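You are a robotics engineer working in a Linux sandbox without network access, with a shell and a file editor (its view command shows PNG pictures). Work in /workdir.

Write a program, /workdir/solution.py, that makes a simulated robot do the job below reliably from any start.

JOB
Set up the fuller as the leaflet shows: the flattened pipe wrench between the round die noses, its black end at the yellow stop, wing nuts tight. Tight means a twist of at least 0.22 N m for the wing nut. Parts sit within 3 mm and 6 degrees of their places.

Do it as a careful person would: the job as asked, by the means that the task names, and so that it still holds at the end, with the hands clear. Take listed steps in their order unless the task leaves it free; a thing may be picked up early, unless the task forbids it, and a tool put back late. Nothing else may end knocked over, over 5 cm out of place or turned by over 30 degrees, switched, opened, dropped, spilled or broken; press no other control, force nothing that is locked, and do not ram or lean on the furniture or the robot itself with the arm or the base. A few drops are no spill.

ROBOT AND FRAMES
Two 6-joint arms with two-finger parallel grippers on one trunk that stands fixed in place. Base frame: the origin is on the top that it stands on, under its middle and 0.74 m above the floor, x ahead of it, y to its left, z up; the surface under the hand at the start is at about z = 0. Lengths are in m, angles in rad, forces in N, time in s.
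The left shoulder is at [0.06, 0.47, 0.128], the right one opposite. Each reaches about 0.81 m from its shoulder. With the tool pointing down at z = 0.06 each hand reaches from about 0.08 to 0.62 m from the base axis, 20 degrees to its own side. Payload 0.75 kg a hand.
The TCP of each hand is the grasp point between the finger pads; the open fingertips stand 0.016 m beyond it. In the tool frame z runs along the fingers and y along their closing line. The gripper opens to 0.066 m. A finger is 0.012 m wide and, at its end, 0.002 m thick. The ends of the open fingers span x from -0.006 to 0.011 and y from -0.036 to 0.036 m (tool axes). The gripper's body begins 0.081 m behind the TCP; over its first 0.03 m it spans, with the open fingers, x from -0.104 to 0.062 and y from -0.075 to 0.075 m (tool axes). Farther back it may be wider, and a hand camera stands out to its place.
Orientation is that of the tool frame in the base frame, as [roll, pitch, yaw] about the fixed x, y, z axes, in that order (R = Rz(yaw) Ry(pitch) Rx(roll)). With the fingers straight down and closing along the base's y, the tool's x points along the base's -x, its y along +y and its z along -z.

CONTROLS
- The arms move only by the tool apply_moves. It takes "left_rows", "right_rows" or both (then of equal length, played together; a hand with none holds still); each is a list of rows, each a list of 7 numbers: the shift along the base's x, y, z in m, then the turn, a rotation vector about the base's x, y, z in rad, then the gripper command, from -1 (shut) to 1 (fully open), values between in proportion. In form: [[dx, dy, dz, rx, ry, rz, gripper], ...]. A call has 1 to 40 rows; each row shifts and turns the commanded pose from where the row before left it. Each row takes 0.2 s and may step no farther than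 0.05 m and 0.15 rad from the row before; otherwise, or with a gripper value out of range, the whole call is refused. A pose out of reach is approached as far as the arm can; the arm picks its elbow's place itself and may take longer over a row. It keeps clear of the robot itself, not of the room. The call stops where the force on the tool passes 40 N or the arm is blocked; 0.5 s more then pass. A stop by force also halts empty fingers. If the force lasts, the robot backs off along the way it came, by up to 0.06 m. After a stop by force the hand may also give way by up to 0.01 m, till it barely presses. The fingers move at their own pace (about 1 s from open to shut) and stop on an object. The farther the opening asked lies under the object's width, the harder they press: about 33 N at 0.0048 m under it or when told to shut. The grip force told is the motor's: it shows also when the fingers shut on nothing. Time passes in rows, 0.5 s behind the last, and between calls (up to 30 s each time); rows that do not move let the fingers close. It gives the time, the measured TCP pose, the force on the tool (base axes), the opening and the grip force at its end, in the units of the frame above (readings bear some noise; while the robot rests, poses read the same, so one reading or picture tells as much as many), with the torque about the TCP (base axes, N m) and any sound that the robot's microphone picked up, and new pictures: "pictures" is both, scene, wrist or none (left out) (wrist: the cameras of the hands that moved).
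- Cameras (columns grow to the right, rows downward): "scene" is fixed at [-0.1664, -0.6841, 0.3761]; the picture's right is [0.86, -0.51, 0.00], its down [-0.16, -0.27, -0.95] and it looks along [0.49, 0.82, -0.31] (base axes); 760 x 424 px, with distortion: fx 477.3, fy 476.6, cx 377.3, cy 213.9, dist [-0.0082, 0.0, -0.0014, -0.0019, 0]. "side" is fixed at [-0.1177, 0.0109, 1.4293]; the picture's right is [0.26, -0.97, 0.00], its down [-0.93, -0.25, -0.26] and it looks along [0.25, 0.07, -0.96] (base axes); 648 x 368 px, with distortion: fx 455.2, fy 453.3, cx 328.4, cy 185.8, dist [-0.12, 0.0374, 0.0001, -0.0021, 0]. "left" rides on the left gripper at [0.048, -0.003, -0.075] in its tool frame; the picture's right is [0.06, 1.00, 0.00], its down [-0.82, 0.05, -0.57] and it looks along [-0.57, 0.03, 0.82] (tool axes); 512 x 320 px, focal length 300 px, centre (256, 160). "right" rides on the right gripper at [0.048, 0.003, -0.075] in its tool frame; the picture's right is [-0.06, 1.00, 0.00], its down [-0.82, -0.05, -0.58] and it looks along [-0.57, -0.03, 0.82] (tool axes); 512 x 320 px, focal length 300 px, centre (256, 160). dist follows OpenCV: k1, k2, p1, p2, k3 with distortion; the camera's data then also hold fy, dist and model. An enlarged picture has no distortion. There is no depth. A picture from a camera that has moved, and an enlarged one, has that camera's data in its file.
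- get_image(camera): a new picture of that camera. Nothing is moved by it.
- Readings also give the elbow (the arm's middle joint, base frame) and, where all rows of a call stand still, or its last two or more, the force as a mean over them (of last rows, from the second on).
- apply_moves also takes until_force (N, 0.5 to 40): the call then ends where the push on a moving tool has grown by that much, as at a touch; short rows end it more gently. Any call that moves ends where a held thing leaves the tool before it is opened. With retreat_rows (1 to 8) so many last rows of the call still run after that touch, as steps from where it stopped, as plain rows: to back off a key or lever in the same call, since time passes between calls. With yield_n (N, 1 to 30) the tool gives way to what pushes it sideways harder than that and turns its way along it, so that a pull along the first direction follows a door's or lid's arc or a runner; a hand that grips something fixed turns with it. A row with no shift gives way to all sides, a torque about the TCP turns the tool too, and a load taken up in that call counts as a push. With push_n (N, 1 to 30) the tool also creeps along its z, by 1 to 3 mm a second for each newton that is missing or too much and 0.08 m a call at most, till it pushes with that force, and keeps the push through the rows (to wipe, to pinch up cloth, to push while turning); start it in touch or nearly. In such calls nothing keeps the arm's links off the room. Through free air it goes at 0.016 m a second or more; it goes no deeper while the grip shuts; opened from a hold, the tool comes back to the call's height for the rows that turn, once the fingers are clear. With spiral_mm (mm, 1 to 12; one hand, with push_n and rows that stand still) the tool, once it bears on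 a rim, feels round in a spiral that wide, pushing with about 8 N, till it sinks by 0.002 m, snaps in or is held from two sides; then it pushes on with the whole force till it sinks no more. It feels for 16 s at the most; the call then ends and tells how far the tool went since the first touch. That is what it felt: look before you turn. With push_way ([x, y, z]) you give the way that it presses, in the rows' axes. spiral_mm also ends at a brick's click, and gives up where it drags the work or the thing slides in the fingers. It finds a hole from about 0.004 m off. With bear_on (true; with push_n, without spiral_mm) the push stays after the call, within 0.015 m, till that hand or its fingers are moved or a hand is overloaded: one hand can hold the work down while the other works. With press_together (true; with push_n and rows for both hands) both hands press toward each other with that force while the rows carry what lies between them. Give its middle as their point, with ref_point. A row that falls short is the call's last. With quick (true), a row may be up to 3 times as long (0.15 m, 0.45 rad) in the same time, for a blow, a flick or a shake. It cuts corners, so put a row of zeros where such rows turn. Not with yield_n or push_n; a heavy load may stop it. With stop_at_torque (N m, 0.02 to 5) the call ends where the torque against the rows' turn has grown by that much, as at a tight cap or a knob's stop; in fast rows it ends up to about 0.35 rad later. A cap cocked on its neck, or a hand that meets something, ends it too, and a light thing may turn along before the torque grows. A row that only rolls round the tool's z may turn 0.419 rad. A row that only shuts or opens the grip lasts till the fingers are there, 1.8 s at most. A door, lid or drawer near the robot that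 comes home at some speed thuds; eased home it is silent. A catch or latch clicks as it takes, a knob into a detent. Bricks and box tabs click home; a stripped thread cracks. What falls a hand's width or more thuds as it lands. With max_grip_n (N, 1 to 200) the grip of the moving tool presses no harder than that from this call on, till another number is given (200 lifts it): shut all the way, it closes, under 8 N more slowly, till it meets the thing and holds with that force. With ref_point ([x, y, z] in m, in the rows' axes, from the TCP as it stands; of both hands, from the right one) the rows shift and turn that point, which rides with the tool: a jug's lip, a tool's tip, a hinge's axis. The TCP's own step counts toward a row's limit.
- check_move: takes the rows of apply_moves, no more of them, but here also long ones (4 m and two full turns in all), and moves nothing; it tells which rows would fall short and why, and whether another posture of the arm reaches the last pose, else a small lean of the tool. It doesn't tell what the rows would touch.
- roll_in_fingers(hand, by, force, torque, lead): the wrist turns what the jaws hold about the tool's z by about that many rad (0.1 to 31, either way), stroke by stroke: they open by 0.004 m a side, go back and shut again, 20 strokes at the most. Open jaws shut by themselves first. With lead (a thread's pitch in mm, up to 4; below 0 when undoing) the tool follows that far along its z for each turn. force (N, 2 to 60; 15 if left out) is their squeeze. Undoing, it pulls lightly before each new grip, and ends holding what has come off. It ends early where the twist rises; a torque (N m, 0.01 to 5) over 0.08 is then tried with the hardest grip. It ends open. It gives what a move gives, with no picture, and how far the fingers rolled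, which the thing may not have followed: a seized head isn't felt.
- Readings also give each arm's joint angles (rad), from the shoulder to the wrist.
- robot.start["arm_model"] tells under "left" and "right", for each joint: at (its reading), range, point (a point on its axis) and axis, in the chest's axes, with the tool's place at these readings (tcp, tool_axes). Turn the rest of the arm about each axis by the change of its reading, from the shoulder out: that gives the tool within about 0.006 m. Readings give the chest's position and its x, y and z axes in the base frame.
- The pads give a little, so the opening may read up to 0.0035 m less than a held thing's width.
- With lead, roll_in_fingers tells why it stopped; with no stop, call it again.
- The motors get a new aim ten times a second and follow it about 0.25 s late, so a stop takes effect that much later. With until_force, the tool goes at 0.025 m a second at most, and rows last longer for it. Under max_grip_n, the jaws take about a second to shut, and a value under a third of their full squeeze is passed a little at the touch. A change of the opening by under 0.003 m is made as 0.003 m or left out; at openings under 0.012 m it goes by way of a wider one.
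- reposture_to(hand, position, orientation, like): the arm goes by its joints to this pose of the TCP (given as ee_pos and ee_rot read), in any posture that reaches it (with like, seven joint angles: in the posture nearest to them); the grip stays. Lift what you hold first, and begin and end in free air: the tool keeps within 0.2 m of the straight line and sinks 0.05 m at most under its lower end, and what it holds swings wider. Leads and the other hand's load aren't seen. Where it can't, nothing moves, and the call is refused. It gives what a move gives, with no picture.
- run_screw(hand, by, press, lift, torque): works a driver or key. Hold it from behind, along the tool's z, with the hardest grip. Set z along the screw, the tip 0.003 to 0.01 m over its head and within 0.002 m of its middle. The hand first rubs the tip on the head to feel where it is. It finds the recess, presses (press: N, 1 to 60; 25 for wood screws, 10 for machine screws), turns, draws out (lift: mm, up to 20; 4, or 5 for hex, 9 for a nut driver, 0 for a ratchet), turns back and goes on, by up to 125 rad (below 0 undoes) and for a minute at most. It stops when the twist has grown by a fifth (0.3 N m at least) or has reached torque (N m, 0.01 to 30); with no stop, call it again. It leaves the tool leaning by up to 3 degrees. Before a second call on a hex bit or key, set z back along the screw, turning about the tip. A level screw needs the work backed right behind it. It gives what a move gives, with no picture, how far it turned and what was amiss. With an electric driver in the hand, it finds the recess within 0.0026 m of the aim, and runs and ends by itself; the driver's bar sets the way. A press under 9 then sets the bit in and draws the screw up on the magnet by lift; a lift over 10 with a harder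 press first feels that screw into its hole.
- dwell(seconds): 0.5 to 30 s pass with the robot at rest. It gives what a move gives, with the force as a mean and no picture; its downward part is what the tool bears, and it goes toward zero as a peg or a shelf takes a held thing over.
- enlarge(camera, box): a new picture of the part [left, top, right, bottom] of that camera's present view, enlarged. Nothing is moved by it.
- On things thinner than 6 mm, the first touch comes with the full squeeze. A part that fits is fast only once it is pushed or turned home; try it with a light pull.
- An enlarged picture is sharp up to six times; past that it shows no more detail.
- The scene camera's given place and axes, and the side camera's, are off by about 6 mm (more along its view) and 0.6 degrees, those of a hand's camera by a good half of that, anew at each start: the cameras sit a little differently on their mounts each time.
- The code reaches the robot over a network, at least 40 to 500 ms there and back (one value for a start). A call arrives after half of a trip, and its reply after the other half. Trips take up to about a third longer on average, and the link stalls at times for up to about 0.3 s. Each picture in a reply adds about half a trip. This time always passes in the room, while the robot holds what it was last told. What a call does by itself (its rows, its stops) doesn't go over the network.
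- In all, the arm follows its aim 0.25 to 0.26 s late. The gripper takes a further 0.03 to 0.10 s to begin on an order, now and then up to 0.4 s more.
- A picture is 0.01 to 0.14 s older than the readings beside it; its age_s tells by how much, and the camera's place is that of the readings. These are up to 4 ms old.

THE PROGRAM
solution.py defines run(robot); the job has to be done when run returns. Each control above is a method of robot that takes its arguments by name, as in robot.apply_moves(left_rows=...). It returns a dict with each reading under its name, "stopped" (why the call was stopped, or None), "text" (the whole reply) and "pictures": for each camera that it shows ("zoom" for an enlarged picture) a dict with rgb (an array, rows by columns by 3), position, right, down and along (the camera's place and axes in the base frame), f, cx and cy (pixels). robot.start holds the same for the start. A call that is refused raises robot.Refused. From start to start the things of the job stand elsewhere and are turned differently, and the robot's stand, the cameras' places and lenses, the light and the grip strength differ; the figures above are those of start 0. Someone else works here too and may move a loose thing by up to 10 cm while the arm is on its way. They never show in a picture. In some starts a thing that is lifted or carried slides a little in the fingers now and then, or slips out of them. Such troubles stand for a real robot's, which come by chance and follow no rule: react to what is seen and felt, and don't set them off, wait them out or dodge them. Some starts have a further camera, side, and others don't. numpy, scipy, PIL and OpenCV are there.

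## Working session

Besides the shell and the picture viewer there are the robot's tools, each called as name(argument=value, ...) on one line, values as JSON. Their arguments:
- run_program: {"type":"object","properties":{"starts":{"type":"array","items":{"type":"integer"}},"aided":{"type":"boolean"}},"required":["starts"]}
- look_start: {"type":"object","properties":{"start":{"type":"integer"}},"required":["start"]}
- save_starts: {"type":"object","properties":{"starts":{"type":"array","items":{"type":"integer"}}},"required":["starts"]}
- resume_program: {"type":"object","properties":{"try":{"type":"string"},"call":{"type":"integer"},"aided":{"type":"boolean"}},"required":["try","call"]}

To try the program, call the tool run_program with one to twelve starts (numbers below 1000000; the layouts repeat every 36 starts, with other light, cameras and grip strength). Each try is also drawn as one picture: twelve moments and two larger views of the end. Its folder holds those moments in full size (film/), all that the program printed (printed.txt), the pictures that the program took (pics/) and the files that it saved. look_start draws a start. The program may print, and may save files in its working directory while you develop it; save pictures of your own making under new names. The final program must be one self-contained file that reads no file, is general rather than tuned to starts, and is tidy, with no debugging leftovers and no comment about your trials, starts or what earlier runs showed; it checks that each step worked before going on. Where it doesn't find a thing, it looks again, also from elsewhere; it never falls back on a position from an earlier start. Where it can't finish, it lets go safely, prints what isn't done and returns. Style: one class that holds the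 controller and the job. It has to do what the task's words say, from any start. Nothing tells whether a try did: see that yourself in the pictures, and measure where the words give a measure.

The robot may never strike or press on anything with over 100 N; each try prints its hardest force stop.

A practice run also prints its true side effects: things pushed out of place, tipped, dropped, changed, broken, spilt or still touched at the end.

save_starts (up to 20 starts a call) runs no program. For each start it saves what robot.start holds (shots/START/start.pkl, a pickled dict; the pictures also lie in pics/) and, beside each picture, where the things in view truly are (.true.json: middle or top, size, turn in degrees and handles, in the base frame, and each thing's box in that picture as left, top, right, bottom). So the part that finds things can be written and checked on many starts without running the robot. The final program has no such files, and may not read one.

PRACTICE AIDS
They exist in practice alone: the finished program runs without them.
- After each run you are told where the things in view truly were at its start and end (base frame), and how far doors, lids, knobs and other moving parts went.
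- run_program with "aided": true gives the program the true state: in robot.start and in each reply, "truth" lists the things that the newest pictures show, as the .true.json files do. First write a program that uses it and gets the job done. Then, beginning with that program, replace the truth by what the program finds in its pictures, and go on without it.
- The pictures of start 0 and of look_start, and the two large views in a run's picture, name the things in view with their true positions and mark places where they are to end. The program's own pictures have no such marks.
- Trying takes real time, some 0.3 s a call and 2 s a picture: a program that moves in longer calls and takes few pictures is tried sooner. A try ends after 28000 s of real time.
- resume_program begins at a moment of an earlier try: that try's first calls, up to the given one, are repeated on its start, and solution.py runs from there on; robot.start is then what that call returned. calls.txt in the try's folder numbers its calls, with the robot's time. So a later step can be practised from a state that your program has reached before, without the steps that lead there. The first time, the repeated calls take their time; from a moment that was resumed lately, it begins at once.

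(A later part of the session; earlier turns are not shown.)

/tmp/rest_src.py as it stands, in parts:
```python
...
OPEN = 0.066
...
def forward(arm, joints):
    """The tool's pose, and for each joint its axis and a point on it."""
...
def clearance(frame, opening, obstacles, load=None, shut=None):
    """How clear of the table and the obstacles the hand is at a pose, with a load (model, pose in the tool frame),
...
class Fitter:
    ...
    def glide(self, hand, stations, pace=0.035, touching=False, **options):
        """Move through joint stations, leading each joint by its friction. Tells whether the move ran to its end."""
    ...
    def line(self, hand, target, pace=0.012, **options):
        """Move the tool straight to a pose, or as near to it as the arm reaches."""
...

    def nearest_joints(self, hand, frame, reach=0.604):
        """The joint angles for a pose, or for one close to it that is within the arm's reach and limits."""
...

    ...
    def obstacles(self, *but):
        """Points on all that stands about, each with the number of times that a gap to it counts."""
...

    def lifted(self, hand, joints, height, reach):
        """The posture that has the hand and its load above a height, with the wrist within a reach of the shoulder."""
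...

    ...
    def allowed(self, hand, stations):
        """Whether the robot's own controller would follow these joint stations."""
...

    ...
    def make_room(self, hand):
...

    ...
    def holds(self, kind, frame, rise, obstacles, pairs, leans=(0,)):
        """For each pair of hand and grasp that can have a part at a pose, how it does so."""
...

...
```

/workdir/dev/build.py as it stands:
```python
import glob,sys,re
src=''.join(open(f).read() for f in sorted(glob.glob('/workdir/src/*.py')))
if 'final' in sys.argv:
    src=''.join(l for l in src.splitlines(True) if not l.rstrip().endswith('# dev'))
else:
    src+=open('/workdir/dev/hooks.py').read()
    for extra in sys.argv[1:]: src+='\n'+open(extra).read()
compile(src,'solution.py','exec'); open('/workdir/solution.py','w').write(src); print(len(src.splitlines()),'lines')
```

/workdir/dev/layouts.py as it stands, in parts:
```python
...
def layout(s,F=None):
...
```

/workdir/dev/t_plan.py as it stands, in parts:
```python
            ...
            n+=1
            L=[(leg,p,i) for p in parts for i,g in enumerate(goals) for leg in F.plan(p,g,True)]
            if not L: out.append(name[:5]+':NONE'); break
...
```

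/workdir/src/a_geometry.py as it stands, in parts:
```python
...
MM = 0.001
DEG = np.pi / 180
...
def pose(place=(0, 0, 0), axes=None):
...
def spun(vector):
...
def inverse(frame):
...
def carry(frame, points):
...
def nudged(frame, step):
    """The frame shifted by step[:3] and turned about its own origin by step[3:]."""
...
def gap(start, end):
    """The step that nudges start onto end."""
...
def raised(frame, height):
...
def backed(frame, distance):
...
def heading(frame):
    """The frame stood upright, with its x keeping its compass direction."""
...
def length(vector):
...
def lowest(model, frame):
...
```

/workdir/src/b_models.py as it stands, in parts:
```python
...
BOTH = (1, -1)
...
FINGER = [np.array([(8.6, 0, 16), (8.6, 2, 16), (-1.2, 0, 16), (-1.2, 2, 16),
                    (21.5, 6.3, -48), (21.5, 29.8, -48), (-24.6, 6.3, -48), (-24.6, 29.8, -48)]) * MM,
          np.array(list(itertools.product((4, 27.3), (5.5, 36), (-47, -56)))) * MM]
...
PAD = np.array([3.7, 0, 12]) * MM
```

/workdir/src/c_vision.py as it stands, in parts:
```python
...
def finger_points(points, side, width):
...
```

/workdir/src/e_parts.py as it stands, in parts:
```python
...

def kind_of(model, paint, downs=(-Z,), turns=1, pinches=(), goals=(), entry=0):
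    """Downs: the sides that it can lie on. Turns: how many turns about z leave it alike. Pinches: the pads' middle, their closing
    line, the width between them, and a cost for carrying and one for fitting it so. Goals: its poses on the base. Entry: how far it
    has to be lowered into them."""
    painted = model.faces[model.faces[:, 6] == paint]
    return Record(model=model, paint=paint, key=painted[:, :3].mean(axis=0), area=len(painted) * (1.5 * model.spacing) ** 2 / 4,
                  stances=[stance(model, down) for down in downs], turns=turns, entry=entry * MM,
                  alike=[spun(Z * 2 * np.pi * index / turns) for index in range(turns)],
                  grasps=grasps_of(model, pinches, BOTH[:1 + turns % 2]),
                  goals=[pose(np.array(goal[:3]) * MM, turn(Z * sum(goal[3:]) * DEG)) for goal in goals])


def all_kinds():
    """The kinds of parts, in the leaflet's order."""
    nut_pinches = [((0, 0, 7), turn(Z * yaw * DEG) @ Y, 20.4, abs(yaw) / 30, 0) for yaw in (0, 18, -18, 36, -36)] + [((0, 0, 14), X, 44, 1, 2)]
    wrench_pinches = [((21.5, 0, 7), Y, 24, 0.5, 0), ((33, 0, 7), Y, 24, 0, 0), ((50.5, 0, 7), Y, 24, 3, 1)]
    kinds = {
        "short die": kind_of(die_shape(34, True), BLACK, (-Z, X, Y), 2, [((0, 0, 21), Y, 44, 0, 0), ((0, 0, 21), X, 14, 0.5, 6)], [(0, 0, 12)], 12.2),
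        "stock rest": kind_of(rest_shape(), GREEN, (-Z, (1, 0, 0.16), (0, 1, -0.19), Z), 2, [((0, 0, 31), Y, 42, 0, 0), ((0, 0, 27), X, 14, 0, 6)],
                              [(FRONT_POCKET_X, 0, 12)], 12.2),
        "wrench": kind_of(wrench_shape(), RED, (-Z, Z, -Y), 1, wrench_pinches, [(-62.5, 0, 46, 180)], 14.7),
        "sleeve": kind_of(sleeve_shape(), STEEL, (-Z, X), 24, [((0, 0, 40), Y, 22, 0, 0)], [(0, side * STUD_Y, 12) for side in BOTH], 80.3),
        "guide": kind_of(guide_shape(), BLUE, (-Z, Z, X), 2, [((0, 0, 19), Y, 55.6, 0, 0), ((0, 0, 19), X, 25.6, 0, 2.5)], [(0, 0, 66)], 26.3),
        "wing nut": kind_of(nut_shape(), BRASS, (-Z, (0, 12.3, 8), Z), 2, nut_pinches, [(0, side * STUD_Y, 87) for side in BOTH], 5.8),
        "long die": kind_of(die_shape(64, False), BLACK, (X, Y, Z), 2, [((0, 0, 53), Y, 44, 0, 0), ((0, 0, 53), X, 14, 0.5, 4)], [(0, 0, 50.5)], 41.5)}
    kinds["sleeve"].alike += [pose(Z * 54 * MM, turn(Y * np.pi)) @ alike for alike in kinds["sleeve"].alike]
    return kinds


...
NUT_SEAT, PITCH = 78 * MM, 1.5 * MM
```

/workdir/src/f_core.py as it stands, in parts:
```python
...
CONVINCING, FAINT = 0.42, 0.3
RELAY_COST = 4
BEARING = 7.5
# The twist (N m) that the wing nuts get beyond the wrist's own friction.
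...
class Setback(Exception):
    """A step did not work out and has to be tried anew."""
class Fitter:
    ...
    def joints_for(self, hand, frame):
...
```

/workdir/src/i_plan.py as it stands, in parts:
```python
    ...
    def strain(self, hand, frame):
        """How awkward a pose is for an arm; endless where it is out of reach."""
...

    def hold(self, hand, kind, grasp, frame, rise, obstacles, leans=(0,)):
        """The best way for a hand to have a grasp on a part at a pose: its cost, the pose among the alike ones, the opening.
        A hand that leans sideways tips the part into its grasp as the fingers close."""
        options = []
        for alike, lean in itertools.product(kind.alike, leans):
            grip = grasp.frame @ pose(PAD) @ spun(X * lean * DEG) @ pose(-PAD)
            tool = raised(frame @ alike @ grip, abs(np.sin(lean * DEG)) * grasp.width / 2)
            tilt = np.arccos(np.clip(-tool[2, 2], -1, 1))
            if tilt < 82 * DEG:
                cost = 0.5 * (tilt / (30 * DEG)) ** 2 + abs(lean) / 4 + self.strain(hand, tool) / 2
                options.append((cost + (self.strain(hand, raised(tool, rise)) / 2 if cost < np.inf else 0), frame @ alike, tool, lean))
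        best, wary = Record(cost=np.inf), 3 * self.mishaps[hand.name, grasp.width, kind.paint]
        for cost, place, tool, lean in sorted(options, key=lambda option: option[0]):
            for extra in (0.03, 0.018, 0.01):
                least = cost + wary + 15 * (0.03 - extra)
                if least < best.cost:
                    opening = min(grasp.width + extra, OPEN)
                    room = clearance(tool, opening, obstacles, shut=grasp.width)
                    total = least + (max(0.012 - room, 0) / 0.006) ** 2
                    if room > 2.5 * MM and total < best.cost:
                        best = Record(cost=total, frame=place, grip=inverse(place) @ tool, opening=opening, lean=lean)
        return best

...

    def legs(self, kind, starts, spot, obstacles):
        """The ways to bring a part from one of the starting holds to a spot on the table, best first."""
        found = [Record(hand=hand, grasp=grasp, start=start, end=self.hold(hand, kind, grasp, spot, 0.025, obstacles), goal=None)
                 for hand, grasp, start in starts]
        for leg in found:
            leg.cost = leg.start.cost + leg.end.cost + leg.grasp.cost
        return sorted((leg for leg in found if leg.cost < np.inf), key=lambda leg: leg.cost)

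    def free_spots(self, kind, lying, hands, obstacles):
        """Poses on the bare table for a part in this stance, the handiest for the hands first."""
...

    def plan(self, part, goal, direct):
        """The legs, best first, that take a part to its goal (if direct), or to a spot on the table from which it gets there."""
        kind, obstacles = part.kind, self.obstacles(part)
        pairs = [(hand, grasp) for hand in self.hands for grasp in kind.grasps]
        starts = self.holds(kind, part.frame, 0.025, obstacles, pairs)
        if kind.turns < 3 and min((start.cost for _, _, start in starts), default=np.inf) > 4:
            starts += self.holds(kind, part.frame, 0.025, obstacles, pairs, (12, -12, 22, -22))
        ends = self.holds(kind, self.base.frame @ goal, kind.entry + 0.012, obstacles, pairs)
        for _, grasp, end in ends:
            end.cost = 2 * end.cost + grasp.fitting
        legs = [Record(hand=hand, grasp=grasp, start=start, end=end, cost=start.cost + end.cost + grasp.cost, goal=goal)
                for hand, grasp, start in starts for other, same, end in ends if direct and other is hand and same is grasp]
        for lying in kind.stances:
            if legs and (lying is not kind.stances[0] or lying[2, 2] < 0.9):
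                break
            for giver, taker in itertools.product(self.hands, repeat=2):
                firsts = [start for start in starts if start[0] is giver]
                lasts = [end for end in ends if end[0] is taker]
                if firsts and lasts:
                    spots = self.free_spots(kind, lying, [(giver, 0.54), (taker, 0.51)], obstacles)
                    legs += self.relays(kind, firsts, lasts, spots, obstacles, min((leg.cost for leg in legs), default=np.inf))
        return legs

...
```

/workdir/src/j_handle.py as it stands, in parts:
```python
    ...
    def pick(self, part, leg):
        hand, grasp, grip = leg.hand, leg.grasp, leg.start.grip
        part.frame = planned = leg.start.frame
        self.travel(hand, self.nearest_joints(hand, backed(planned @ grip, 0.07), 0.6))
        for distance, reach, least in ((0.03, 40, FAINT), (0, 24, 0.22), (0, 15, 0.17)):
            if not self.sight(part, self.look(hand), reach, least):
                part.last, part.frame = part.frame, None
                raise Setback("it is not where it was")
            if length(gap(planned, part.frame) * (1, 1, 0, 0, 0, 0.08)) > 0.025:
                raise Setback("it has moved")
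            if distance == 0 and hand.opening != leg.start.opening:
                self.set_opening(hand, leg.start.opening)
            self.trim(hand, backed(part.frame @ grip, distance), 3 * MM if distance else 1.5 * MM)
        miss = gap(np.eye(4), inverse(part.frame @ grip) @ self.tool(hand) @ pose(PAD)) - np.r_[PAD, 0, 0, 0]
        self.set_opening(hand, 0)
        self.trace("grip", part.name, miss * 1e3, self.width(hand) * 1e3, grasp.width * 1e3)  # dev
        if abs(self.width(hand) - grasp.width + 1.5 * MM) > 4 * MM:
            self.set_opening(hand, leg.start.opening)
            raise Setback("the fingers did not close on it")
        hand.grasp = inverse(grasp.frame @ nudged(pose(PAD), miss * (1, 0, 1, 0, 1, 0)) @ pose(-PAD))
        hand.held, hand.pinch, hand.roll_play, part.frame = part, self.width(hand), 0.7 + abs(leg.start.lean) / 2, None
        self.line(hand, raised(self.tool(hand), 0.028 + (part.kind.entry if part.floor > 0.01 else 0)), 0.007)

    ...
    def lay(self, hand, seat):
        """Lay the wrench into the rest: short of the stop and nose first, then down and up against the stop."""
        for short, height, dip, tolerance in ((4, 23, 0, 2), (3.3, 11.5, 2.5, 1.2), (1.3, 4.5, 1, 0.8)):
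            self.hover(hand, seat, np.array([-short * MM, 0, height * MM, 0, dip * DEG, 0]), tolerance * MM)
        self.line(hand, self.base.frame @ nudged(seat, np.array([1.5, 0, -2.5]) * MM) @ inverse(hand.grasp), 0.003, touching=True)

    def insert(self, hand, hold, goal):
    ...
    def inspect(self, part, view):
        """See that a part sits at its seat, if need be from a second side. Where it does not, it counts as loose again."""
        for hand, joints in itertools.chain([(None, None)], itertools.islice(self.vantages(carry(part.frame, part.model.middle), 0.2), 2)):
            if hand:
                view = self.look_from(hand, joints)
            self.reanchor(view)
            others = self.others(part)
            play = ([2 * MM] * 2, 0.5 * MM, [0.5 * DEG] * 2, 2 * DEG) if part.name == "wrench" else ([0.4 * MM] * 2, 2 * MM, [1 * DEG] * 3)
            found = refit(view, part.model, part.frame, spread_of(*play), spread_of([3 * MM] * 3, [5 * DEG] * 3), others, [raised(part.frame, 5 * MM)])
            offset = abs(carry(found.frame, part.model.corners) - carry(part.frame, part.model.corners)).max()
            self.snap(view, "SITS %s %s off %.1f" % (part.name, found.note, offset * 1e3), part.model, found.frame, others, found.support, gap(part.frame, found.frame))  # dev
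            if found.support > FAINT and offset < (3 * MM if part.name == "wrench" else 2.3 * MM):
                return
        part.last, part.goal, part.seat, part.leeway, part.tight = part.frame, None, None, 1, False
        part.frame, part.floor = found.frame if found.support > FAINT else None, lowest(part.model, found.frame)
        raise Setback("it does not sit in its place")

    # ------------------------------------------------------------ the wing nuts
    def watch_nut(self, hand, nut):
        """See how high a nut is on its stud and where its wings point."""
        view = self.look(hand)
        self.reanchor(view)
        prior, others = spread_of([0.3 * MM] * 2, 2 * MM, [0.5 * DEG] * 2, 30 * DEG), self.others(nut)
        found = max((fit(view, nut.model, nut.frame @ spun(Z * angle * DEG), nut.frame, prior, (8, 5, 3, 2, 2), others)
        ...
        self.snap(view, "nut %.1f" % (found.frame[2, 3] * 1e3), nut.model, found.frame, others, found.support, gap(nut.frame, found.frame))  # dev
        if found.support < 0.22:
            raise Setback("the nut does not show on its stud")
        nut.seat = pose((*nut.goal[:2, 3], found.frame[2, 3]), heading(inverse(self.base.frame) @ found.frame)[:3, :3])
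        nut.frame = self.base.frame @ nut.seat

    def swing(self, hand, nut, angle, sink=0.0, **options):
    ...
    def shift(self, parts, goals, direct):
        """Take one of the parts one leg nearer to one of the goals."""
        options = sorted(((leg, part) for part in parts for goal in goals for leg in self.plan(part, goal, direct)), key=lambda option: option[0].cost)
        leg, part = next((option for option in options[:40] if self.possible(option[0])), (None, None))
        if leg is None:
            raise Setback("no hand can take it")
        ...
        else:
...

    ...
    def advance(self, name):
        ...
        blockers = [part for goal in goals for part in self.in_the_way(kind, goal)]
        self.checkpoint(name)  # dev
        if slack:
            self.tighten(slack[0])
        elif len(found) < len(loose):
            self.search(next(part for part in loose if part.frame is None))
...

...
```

```bash
cd /workdir && cp -r src /tmp/src_bak4 && python3 - <<'E'
import re
def sub(f,a,b,n=1):
    s=open(f).read(); assert s.count(a)>=1,(f,a); assert n==0 or s.count(a)==n,(f,a,s.count(a)); open(f,'w').write(s.replace(a,b))
J='src/j_handle.py'; I='src/i_plan.py'; P='src/e_parts.py'; C='src/f_core.py'
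sub(J,'''short of the stop and nose first, then down and up against the stop."""''','''short of the stop and nose first, then up against the stop and down."""''')
sub(J,'''        self.line(hand, self.base.frame @ nudged(seat, np.array([1.5, 0, -2.5]) * MM) @ inverse(hand.grasp), 0.003, touching=True)
''','''        pushed = [self.base.frame @ nudged(seat, np.array([3.5, 0, height]) * MM) @ inverse(hand.grasp) for height in (4, 4, -2.5)]
        self.glide(hand, [self.nearest_joints(hand, frame) for frame in pushed], 0.003, touching=True)
''')
sub(P,'[(0, 0, 50.5)], 41.5)','[(0, 0, 53)], 39)')
sub(J,'''            offset = abs(carry(found.frame, part.model.corners) - carry(part.frame, part.model.corners)).max()
''','''            spin = gap(part.frame, found.frame) * (0, 0, 0, 0, 0, len(part.kind.goals) > 1)
            offset = abs(carry(found.frame, part.model.corners) - carry(nudged(part.frame, spin), part.model.corners)).max()
''')
sub(J,'''            if found.support > FAINT and offset < (3 * MM if part.name == "wrench" else 2.3 * MM):
                return
''','''            if found.support > FAINT and offset < 2.3 * MM:
                part.seat = nudged(part.seat, spin)
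                part.frame = self.base.frame @ part.seat
                return
''')
sub(J,'''        if found.support < 0.22:
            raise Setback("the nut does not show on its stud")
        nut.seat = pose((*nut.goal[:2, 3], found.frame[2, 3]), heading(inverse(self.base.frame) @ found.frame)[:3, :3])
        nut.frame = self.base.frame @ nut.seat
''','''        if found.support > 0.18:
            nut.seat = pose((*nut.goal[:2, 3], found.frame[2, 3]), heading(inverse(self.base.frame) @ found.frame)[:3, :3])
            nut.frame = self.base.frame @ nut.seat
        elif nut.seat[2, 3] > nut.goal[2, 3] - PITCH:
            self.unseat(nut, None)
            raise Setback("the nut does not show on its stud")
''')
sub(J,'''        part.last, part.goal, part.seat, part.leeway, part.tight = part.frame, None, None, 1, False
        part.frame, part.floor = found.frame if found.support > FAINT else None, lowest(part.model, found.frame)
        raise Setback("it does not sit in its place")
''','''        self.unseat(part, found.frame if found.support > FAINT else None)
        raise Setback("it does not sit in its place")

    def unseat(self, part, frame):
        """Count a part as loose again: at this pose, or lost."""
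        part.last, part.frame, part.goal, part.seat, part.leeway, part.tight = part.frame, frame, None, None, 1, False
        part.floor = lowest(part.model, part.last if frame is None else frame)
''')
sub(J,'''        self.checkpoint(name)  # dev
''','''        self.checkpoint(name)  # dev
        if any(hand.held for hand in self.hands):
            raise Setback("a hand is not free")
''')
sub(J,'''inverse(part.frame @ grip) @ self.tool(hand) @ pose(PAD))''','''inverse(raised(part.frame @ grip, -leg.start.lift)) @ self.tool(hand) @ pose(PAD))''')
sub(I,'''            if tilt < 82 * DEG:
                cost = 0.5 * (tilt / (30 * DEG)) ** 2 + abs(lean) / 4 + self.strain(hand, tool) / 2
                options.append((cost + (self.strain(hand, raised(tool, rise)) / 2 if cost < np.inf else 0), frame @ alike, tool, lean))
        best, wary = Record(cost=np.inf), 3 * self.mishaps[hand.name, grasp.width, kind.paint]
        for cost, place, tool, lean in sorted(options, key=lambda option: option[0]):
''','''            tips = np.vstack([finger_points(FINGER[0], side, grasp.width + 0.01) for side in BOTH])
            lift = max(lowest(kind.model, frame) + 2 * MM - carry(tool, tips)[:, 2].min(), 0)
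            if tilt < 82 * DEG and lift < 4 * MM:
                tool = raised(tool, lift)
                cost = 0.5 * (tilt / (30 * DEG)) ** 2 + abs(lean) / 4 + lift / (2 * MM) + self.strain(hand, tool) / 2
                if cost < np.inf:
                    cost += self.strain(hand, raised(tool, rise)) / 2 + (self.burden(hand, tool, frame[:3, 3]) if kind.heavy else 0)
                options.append((cost, frame @ alike, tool, lean, lift))
        best, wary = Record(cost=np.inf), self.mishaps[hand.name, grasp.width, kind.paint] ** 2
        for cost, place, tool, lean, lift in sorted(options, key=lambda option: option[0]):
''')
sub(I,'opening=opening, lean=lean)','opening=opening, lean=lean, lift=lift)')
sub(I,'''    def hold(self, hand, kind''','''    def burden(self, hand, tool, load):
        """How hard it is on the shoulder to lift something heavy at this place; endless where it is too weak."""
        points = forward(hand.arm, self.joints_for(hand, tool))[2]
        lever = np.linalg.norm((np.vstack([points[2], points[4], load]) - points[1])[:, :2], axis=1).sum()
        return (max(lever - 1.36, 0) / 0.04) ** 2 if lever < 1.48 else np.inf

    def hold(self, hand, kind''')
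sub(P,'goals=(), entry=0):','goals=(), entry=0, heavy=False):')
sub(P,'turns=turns, entry=entry * MM,','turns=turns, entry=entry * MM, heavy=heavy,')
sub(P,'[(-62.5, 0, 46, 180)], 14.7)','[(-62.5, 0, 46, 180)], 14.7, True)')
sub(P,'[(0, 0, 66)], 26.3)','[(0, 0, 66)], 26.3, True)')
E
python3 dev/build.py && python3 dev/t_plan.py 1 2 3 5 8 11 12 13 16 18 21 25 27 28 30 32 35
```

```text
1679 lines
1 26s wrenc:l>10/24(3.7) wing :r>20/20(3.4)
2 32s stock:r>20/42(4.6) wrenc:l~0/24(6.0) guide:l>20/26(4.0) wing :r>30/20(10.1)
3 26s wrenc lean-22:l>10/24(9.0) sleev:NONE
5 30s stock:l~20/14(4.7) wrenc:l>0/24(2.5) wing :r>20/20(4.2)
8 33s short:r>30/44(2.9) wrenc lean-12:l>30/24(13.6) wing :l>30/20(3.5) long :r>40/44(5.8)
11 28s wrenc:l>10/24(8.2)
12 31s wrenc:l~10/24(7.0) wing :r>20/20(2.9) wing :r>30/44(5.2)
13 24s sleev:r>30/22(2.8)
16 28s guide:l>10/26(2.7) wing :r>20/44(4.1)
18 24s stock:l~40/14(6.4) wrenc:l>20/24(5.7) sleev:r>50/22(6.2)
21 23s guide:l>30/26(4.1) wing :r>20/20(3.3)
25 39s sleev:NONE wing :r>30/44(4.6)
27 52s wrenc:l>0/24(8.5) wing :r>20/20(11.0)
28 34s wrenc:l>20/24(4.7) wing :r>30/20(3.7)
30 45s guide:l>50/26(7.4) wing :r>30/44(5.6) long :r>20/14(5.3)
32 33s wing :r>30/44(8.3)
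35 40s wing :r~30/20(7.0)
```

```bash
cd /workdir && cat > /tmp/sl.py <<'E'
__name__='x'
exec(open('/workdir/dev/layouts.py').read())
for s in (3,25,18,13):
    F=layout(s)
    for p in F.parts:
        if p.name!='sleeve' or p.frame is None: continue
        c=p.frame[:3,3]; side=np.sign(c[1]); d=c[:2]-(.06,.47*side); print(s,c.round(3),'r',length(d).__round__(3),'w',np.degrees(np.arctan2(-side*d[1],d[0])).round())
        for q in F.parts:
            if q.name in('short die','stock rest','wrench'): q.frame0=q.frame; q.frame=None
        kind=p.kind; ob=F.obstacles(p); pairs=[(h,g) for h in F.hands for g in kind.grasps]
        for leans in ((0,),(12,-12),(22,-22)):
            H=F.holds(kind,p.frame,.025,ob,pairs,leans); H.sort(key=lambda h:h[2].cost)
            print('  ',leans,[(h[0].name[0],round(h[2].cost,1),round(np.degrees(np.arccos(-(h[2].frame@h[2].grip)[2,2]))),np.degrees(F.joints_for(h[0],h[2].frame@h[2].grip)).round().astype(int).tolist()) for h in H[:3]])
        H=F.holds(kind,F.base.frame@kind.goals[0],kind.entry+.012,ob,pairs)+F.holds(kind,F.base.frame@kind.goals[1],kind.entry+.012,ob,pairs)
        print('   ends',[(h[0].name[0],round(h[2].cost,1),round(np.degrees(np.arccos(-(h[2].frame@h[2].grip)[2,2])))) for h in H][:40:2])
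E
python3 /tmp/sl.py
```

```text
3 [-0.06 -0.34  0.  ] r 0.177 w 133.0
   (0,) []
   (12, -12) []
   (22, -22) [('r', np.float64(14.0), 62, [75, 4, 152, 47, 78, -148]), ('r', np.float64(15.2), 53, [75, -5, 156, 48, 70, 9])]
   ends [('l', np.float64(0.1), 10), ('l', np.float64(0.6), 30), ('l', np.float64(3.5), 70), ('l', np.float64(1.4), 50), ('l', np.float64(0.5), 30), ('l', np.float64(0.1), 10), ('l', np.float64(0.1), 10), ('l', np.float64(0.5), 30), ('l', np.float64(1.6), 50), ('l', np.float64(0.9), 40), ('l', np.float64(0.2), 20), ('l', np.float64(0.0), 0), ('r', np.float64(0.3), 20), ('r', np.float64(1.4), 50), ('r', np.float64(0.5), 30), ('r', np.float64(0.1), 10), ('r', np.float64(0.3), 20), ('r', np.float64(1.2), 40), ('r', np.float64(0.9), 40), ('r', np.float64(0.2), 20)]
3 [ 0.186 -0.08   0.   ] r 0.41 w 72.0
   (0,) [('r', np.float64(0.0), 0, [72, 21, 102, 0, 57, -5]), ('r', np.float64(0.0), 0, [72, 18, 100, 0, 62, -5]), ('r', np.float64(0.1), 10, [73, 27, 93, -1, 71, -4])]
   (12, -12) [('r', np.float64(3.1), 12, [66, 17, 102, 14, 61, -3]), ('r', np.float64(3.1), 12, [67, 17, 109, 13, 48, 26]), ('l', np.float64(3.1), 12, [73, 43, 57, 11, 74, 27])]
   (22, -22) [('r', np.float64(5.8), 22, [61, 15, 108, 26, 55, -1]), ('l', np.float64(5.8), 22, [69, 45, 57, 22, 75, 6]), ('r', np.float64(5.8), 22, [64, 12, 118, 26, 36, 28])]
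   ends [('l', np.float64(0.1), 10), ('l', np.float64(0.5), 30), ('l', np.float64(3.5), 70), ('l', np.float64(1.4), 50), ('l', np.float64(0.5), 30), ('l', np.float64(0.1), 10), ('l', np.float64(0.1), 10), ('l', np.float64(0.5), 30), ('l', np.float64(1.6), 50), ('l', np.float64(0.9), 40), ('l', np.float64(0.2), 20), ('l', np.float64(0.0), 0), ('r', np.float64(0.3), 20), ('r', np.float64(2.4), 40), ('r', np.float64(0.9), 40), ('r', np.float64(0.2), 20), ('r', np.float64(0.3), 10), ('r', np.float64(0.6), 30), ('r', np.float64(1.9), 50), ('r', np.float64(0.9), 40)]
25 [0.19 0.   0.  ] r 0.13 w -0.0
   (0,) [('r', np.float64(0.0), 0, [74, 34, 80, 0, 67, 39]), ('r', np.float64(0.0), 0, [74, 32, 78, 0, 70, 39]), ('l', np.float64(0.0), 0, [74, 31, 78, 0, 70, 49])]
   (12, -12) [('r', np.float64(3.1), 12, [69, 31, 80, 13, 69, 0]), ('l', np.float64(3.1), 12, [69, 32, 78, 13, 71, -5]), ('r', np.float64(3.1), 12, [70, 29, 88, 12, 56, 29])]
   (22, -22) [('l', np.float64(5.8), 22, [65, 29, 85, 24, 64, 0]), ('r', np.float64(5.8), 22, [65, 28, 87, 24, 61, 4]), ('r', np.float64(5.8), 22, [68, 24, 99, 22, 42, 34])]
   ends [('l', np.float64(0.1), 10), ('l', np.float64(0.5), 30), ('l', np.float64(3.7), 50), ('l', np.float64(2.8), 70), ('l', np.float64(1.4), 50), ('l', np.float64(0.5), 30), ('l', np.float64(0.1), 10), ('l', np.float64(0.1), 10), ('l', np.float64(0.5), 30), ('l', np.float64(1.4), 50), ('l', np.float64(2.1), 60), ('l', np.float64(0.9), 40), ('l', np.float64(0.2), 20), ('l', np.float64(0.0), 0), ('r', np.float64(0.6), 30), ('r', np.float64(2.8), 70), ('r', np.float64(1.4), 50), ('r', np.float64(0.5), 30), ('r', np.float64(1.0), 40), ('r', np.float64(1.4), 50)]
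25 [ 0.245 -0.119  0.   ] r 0.397 w 62.0
   (0,) [('r', np.float64(0.0), 0, [62, 19, 105, 0, 56, -5]), ('r', np.float64(0.0), 0, [62, 16, 104, 0, 60, -5]), ('r', np.float64(0.1), 10, [63, 22, 94, -1, 73, -4])]
   (12, -12) [('r', np.float64(3.1), 12, [56, 15, 105, 14, 59, -3]), ('r', np.float64(3.1), 12, [56, 18, 107, 15, 55, -5]), ('r', np.float64(3.1), 16, [55, 21, 96, 13, 72, -1])]
   (22, -22) [('r', np.float64(5.8), 22, [51, 13, 111, 27, 54, -2]), ('r', np.float64(5.8), 22, [51, 16, 113, 28, 50, -4]), ('l', np.float64(5.8), 22, [69, 45, 56, 12, 60, 56])]
   ends [('l', np.float64(0.1), 10), ('l', np.float64(0.5), 30), ('l', np.float64(3.7), 50), ('l', np.float64(2.8), 70), ('l', np.float64(1.4), 50), ('l', np.float64(0.5), 30), ('l', np.float64(0.1), 10), ('l', np.float64(0.1), 10), ('l', np.float64(0.5), 30), ('l', np.float64(1.4), 50), ('l', np.float64(2.1), 60), ('l', np.float64(0.9), 40), ('l', np.float64(0.2), 20), ('l', np.float64(0.0), 0), ('r', np.float64(0.6), 30), ('r', np.float64(2.1), 60), ('r', np.float64(0.9), 40), ('r', np.float64(0.7), 30), ('r', np.float64(1.4), 50), ('r', np.float64(0.5), 30)]
18 [0.323 0.162 0.   ] r 0.405 w 50.0
   (0,) [('l', np.float64(0.0), 0, [50, 20, 103, 0, 57, -2]), ('l', np.float64(0.0), 0, [50, 17, 102, 0, 61, -2]), ('l', np.float64(0.1), 10, [50, 26, 94, 0, 70, -1])]
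   (12, -12) [('l', np.float64(3.1), 12, [43, 19, 106, 15, 55, -1]), ('l', np.float64(3.1), 12, [43, 16, 104, 14, 59, 0]), ('l', np.float64(3.1), 16, [55, 13, 115, -15, 41, 0])]
   (22, -22) [('l', np.float64(5.8), 22, [39, 13, 110, 27, 53, 2]), ('l', np.float64(5.8), 22, [39, 16, 112, 28, 49, -1]), ('l', np.float64(5.8), 24, [40, 8, 118, 28, 40, -2])]
   ends [('l', np.float64(0.1), 10), ('l', np.float64(0.5), 30), ('l', np.float64(3.7), 50), ('l', np.float64(2.8), 70), ('l', np.float64(1.4), 50), ('l', np.float64(0.5), 30), ('l', np.float64(0.1), 10), ('l', np.float64(0.1), 10), ('l', np.float64(0.5), 30), ('l', np.float64(1.4), 50), ('l', np.float64(2.1), 60), ('l', np.float64(0.9), 40), ('l', np.float64(0.2), 20), ('l', np.float64(0.0), 0), ('r', np.float64(0.3), 20), ('r', np.float64(2.4), 40), ('r', np.float64(1.4), 50), ('r', np.float64(0.5), 30), ('r', np.float64(0.1), 10), ('r', np.float64(0.3), 20)]
18 [-0.008 -0.321  0.   ] r 0.164 w 115.0
   (0,) [('r', np.float64(3.3), 50, [73, 2, 143, 32, 79, -157]), ('r', np.float64(4.2), 60, [70, 10, 141, 33, 84, -162]), ('r', np.float64(4.9), 40, [72, -11, 151, 35, 70, -145])]
   (12, -12) [('r', np.float64(6.0), 51, [73, 2, 142, 32, 80, -147]), ('r', np.float64(6.3), 41, [75, -5, 145, 31, 73, 15]), ('r', np.float64(7.0), 61, [69, 10, 141, 34, 84, -155])]
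   (22, -22) [('r', np.float64(8.5), 62, [75, 13, 136, 30, 89, -151]), ('r', np.float64(8.5), 45, [75, -1, 143, 29, 77, 49]), ('r', np.float64(8.8), 53, [71, 3, 143, 33, 81, -140])]
   ends [('l', np.float64(0.1), 10), ('l', np.float64(0.5), 30), ('l', np.float64(3.7), 50), ('l', np.float64(2.1), 60), ('l', np.float64(0.9), 40), ('l', np.float64(0.2), 20), ('l', np.float64(0.0), 0), ('l', np.float64(0.2), 20), ('l', np.float64(0.9), 40), ('l', np.float64(2.1), 60), ('l', np.float64(1.5), 50), ('l', np.float64(0.5), 30), ('l', np.float64(0.2), 10), ('r', np.float64(0.3), 10), ('r', np.float64(0.6), 30), ('r', np.float64(2.6), 60), ('r', np.float64(0.9), 40), ('r', np.float64(0.2), 20), ('r', np.float64(0.3), 10), ('r', np.float64(0.6), 30)]
13 [ 0.138 -0.352  0.   ] r 0.141 w 57.0
   (0,) [('r', np.float64(1.4), 40, [54, 4, 134, 1, 82, 2]), ('r', np.float64(1.6), 50, [62, 11, 130, -4, 88, -3]), ('r', np.float64(1.6), 30, [55, -5, 139, 1, 76, 2])]
   (12, -12) [('r', np.float64(4.3), 41, [56, 4, 133, 0, 84, 14]), ('r', np.float64(4.4), 32, [58, -3, 138, -1, 78, 18]), ('r', np.float64(4.6), 51, [54, 12, 129, 1, 90, 11])]
   (22, -22) [('r', np.float64(6.8), 37, [58, 0, 135, -2, 81, 31]), ('r', np.float64(6.9), 45, [55, 7, 132, 1, 86, 25]), ('r', np.float64(7.1), 29, [53, -6, 139, 3, 76, -41])]
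   ends [('l', np.float64(0.1), 10), ('l', np.float64(0.5), 30), ('l', np.float64(3.7), 50), ('l', np.float64(2.8), 70), ('l', np.float64(1.4), 50), ('l', np.float64(0.5), 30), ('l', np.float64(0.1), 10), ('l', np.float64(0.1), 10), ('l', np.float64(0.5), 30), ('l', np.float64(1.4), 50), ('l', np.float64(2.1), 60), ('l', np.float64(0.9), 40), ('l', np.float64(0.2), 20), ('l', np.float64(0.0), 0), ('r', np.float64(0.3), 20), ('r', np.float64(1.1), 40), ('r', np.float64(2.1), 60), ('r', np.float64(0.9), 40), ('r', np.float64(0.2), 20), ('r', np.float64(0.9), 10)]
13 [ 0.39  -0.209  0.   ] r 0.421 w 38.0
   (0,) [('r', np.float64(0.0), 0, [38, 22, 99, 0, 58, 6]), ('r', np.float64(0.0), 0, [38, 20, 97, 0, 63, 6]), ('r', np.float64(0.1), 10, [38, 29, 89, 1, 72, 5])]
   (12, -12) [('r', np.float64(3.1), 12, [44, 19, 99, -14, 62, 4]), ('r', np.float64(3.1), 12, [44, 22, 101, -14, 58, 5]), ('r', np.float64(3.1), 16, [45, 26, 89, -13, 75, 1])]
   (22, -22) [('r', np.float64(5.8), 22, [49, 17, 105, -26, 56, 1]), ('r', np.float64(5.8), 22, [28, 20, 106, 27, 53, -6]), ('r', np.float64(5.8), 24, [27, 23, 95, 25, 69, 1])]
   ends [('l', np.float64(0.1), 10), ('l', np.float64(0.5), 30), ('l', np.float64(3.7), 50), ('l', np.float64(2.8), 70), ('l', np.float64(1.4), 50), ('l', np.float64(0.5), 30), ('l', np.float64(0.1), 10), ('l', np.float64(0.1), 10), ('l', np.float64(0.5), 30), ('l', np.float64(1.4), 50), ('l', np.float64(2.1), 60), ('l', np.float64(0.9), 40), ('l', np.float64(0.2), 20), ('l', np.float64(0.0), 0), ('r', np.float64(0.3), 20), ('r', np.float64(1.1), 40), ('r', np.float64(2.1), 60), ('r', np.float64(0.9), 40), ('r', np.float64(0.2), 20), ('r', np.float64(0.9), 10)]
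```

```bash
cd /workdir && python3 - <<'E'
def sub(f,a,b,n=1):
    s=open(f).read(); assert s.count(a)>=1,(f,a); assert n==0 or s.count(a)==n,(f,a,s.count(a)); open(f,'w').write(s.replace(a,b))
J='src/j_handle.py'; I='src/i_plan.py'; P='src/e_parts.py'; C='src/f_core.py'
s=open(I).read()
a=s.index('    def hold(self'); b=s.index('    def legs(self')
s=s[:a]+'''    def hold(self, hand, kind, grasp, frame, rise, obstacles, lean=0):
        """The best way for a hand to have a grasp on a part at a pose: its cost, the pose among the alike ones, the opening.
        A hand that leans sideways tips the part into its grasp as the fingers close."""
        grip = grasp.frame @ pose(PAD) @ spun(X * lean * DEG) @ pose(-PAD)
        tips = np.vstack([finger_points(FINGER[0], side, grasp.width + 0.01) for side in BOTH])
        options, floor = [], lowest(kind.model, frame)
        for alike in kind.alike:
            tool = raised(frame @ alike @ grip, abs(np.sin(lean * DEG)) * grasp.width / 2)
            tilt = np.arccos(np.clip(-tool[2, 2], -1, 1))
            lift = max(floor + 2 * MM - carry(tool, tips)[:, 2].min(), 0)
            if tilt < 82 * DEG and lift < 4 * MM:
                tool = raised(tool, lift)
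                cost = 0.5 * (tilt / (30 * DEG)) ** 2 + abs(lean) / 4 + lift / (2 * MM) + self.strain(hand, tool) / 2
                if cost < np.inf:
                    cost += self.strain(hand, raised(tool, rise)) / 2 + (self.burden(hand, tool, frame[:3, 3]) if kind.heavy else 0)
                options.append((cost, frame @ alike, tool, lift))
        best, wary = Record(cost=np.inf), self.mishaps[hand.name, grasp.width, kind.paint] ** 2
        for cost, place, tool, lift in sorted(options, key=lambda option: option[0]):
            for extra in (0.03, 0.018, 0.01):
                least = cost + wary + 15 * (0.03 - extra)
                if least < best.cost:
                    opening = min(grasp.width + extra, OPEN)
                    room = clearance(tool, opening, obstacles, shut=grasp.width)
                    total = least + (max(0.012 - room, 0) / 0.006) ** 2
                    if room > 2.5 * MM and total < best.cost:
                        best = Record(cost=total, frame=place, grip=inverse(place) @ tool, opening=opening, lean=lean, lift=lift)
        return best

    def holds(self, kind, frame, rise, obstacles, lean=0):
        """For each hand and grasp that can have a part at a pose, how it does so; the best first."""
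        found = [(hand, grasp, self.hold(hand, kind, grasp, frame, rise, obstacles, lean)) for hand in self.hands for grasp in kind.grasps]
        return sorted((one for one in found if one[2].cost < np.inf), key=lambda one: one[2].cost)

    def admits(self, hand, hold):
        """Whether the robot's own controller lets the hand get to a hold and up from it."""
        tool = hold.frame @ hold.grip
        way = [self.nearest_joints(hand, frame) for frame in (backed(tool, 0.07), tool, raised(tool, 0.028))]
        return self.allowed(hand, [self.lifted(hand, joints, 0.2, 0.55) for joints in (hand.joints, way[0])] + way)

    def pickings(self, part, obstacles):
        """The holds that pick a part up; leaning ones too if the others are awkward. Near a shoulder the controller has a say."""
        starts = []
        for lean in (0, 12, -12, 22, -22):
            if all(start.cost > 2 + abs(lean) / 4 for _, _, start in starts):
                for hand, grasp, start in self.holds(part.kind, part.frame, 0.025, obstacles, lean)[:12 if lean else None]:
                    if length(part.frame[:2, 3] - hand.arm.points[1, :2]) > 0.25 or self.admits(hand, start):
                        starts.append((hand, grasp, start))
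        return starts

'''+s[b:]
a=s.index('    def plan(self')
s=s[:a]+'''    def plan(self, part, starts, goal, direct):
        """The legs from one of the starting holds that take a part to its goal (if direct), or to a spot on the table on the way."""
        kind, obstacles = part.kind, self.obstacles(part)
        ends = self.holds(kind, self.base.frame @ goal, kind.entry + 0.012, obstacles)
        for _, grasp, end in ends:
            end.cost = 2 * end.cost + grasp.fitting
        legs = [Record(hand=hand, grasp=grasp, start=start, end=end, cost=start.cost + end.cost + grasp.cost, goal=goal)
                for hand, grasp, start in starts for other, same, end in ends if direct and other is hand and same is grasp]
        for lying in kind.stances:
            best = min((leg.cost for leg in legs), default=np.inf)
            if best < DETOUR_COST and (lying is not kind.stances[0] or lying[2, 2] < 0.9):
                break
            for giver, taker in itertools.product(self.hands, repeat=2):
                firsts = [start for start in starts if start[0] is giver]
                lasts = [end for end in ends if end[0] is taker]
                if firsts and lasts:
                    spots = self.free_spots(kind, lying, [(giver, 0.54), (taker, 0.51)], obstacles)
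                    legs += self.relays(kind, firsts, lasts, spots, obstacles, min((leg.cost for leg in legs), default=np.inf))
        return legs

    def relays(self, kind, firsts, lasts, spots, obstacles, best):
        """Legs from one of the first holds to a spot, best if one of the last holds goes on from it. Stops where none would beat the best."""
        least, legs = RELAY_COST + sum(min(hold.cost for _, _, hold in holds) for holds in (firsts, lasts)), []
        for index, spot in enumerate(itertools.islice(spots, 60)):
            if best < least + 0.15 * index:
                break
            onward = self.legs(kind, lasts, spot, obstacles)
            for leg in self.legs(kind, firsts, spot, obstacles)[:3] if onward or index < 8 and best > DETOUR_COST else ():
                leg.cost += RELAY_COST + (onward[0].cost if onward else DETOUR_COST)
                legs.append(leg)
                best = min(best, leg.cost)
        return legs

    def possible(self, leg):
        self.make_room(leg.hand)
        return self.admits(leg.hand, leg.start) and self.admits(leg.hand, leg.end)
'''
open(I,'w').write(s)
sub(C,'RELAY_COST = 4\n','RELAY_COST, DETOUR_COST = 4, 20\n')
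sub(J,'''        options = sorted(((leg, part) for part in parts for goal in goals for leg in self.plan(part, goal, direct)), key=lambda option: option[0].cost)
''','''        starts = [(part, self.pickings(part, self.obstacles(part))) for part in parts]
        options = [(leg, part) for part, holds in starts for goal in goals for leg in self.plan(part, holds, goal, direct)]
        options.sort(key=lambda option: option[0].cost)
''')
sub('dev/t_plan.py','for leg in F.plan(p,g,True)]','for leg in F.plan(p,F.pickings(p,F.obstacles(p)),g,True)]')
sub('dev/t_plan.py','    out=[]\n','    out=[]; F.allowed=lambda *a:True\n')
E
python3 dev/build.py && (python3 dev/t_plan.py 1 3 8 11 > /tmp/a.txt & python3 dev/t_plan.py 18 27 30 35; wait; cat /tmp/a.txt)
```

```text
1686 lines
18 28s stock:l~40/14(6.4) wrenc:l>20/24(5.7) sleev:r>50/22(6.2)
27 53s wrenc:l>0/24(8.5) wing :r>20/20(11.0)
30 40s guide:l>50/26(7.4) wing :r>30/44(5.6) long :r>20/14(5.3)
35 42s wing :r~30/20(7.0)
1 27s wrenc:l>10/24(3.7) wing :r>20/20(3.4)
3 93s wrenc lean12:l~0/24(10.6) sleev lean-22:r~60/22(20.4)
8 34s short:r>30/44(2.9) wrenc lean-12:l>30/24(13.6) wing :l>30/20(3.5) long :r>40/44(5.8)
11 27s wrenc:l>10/24(8.2)
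```

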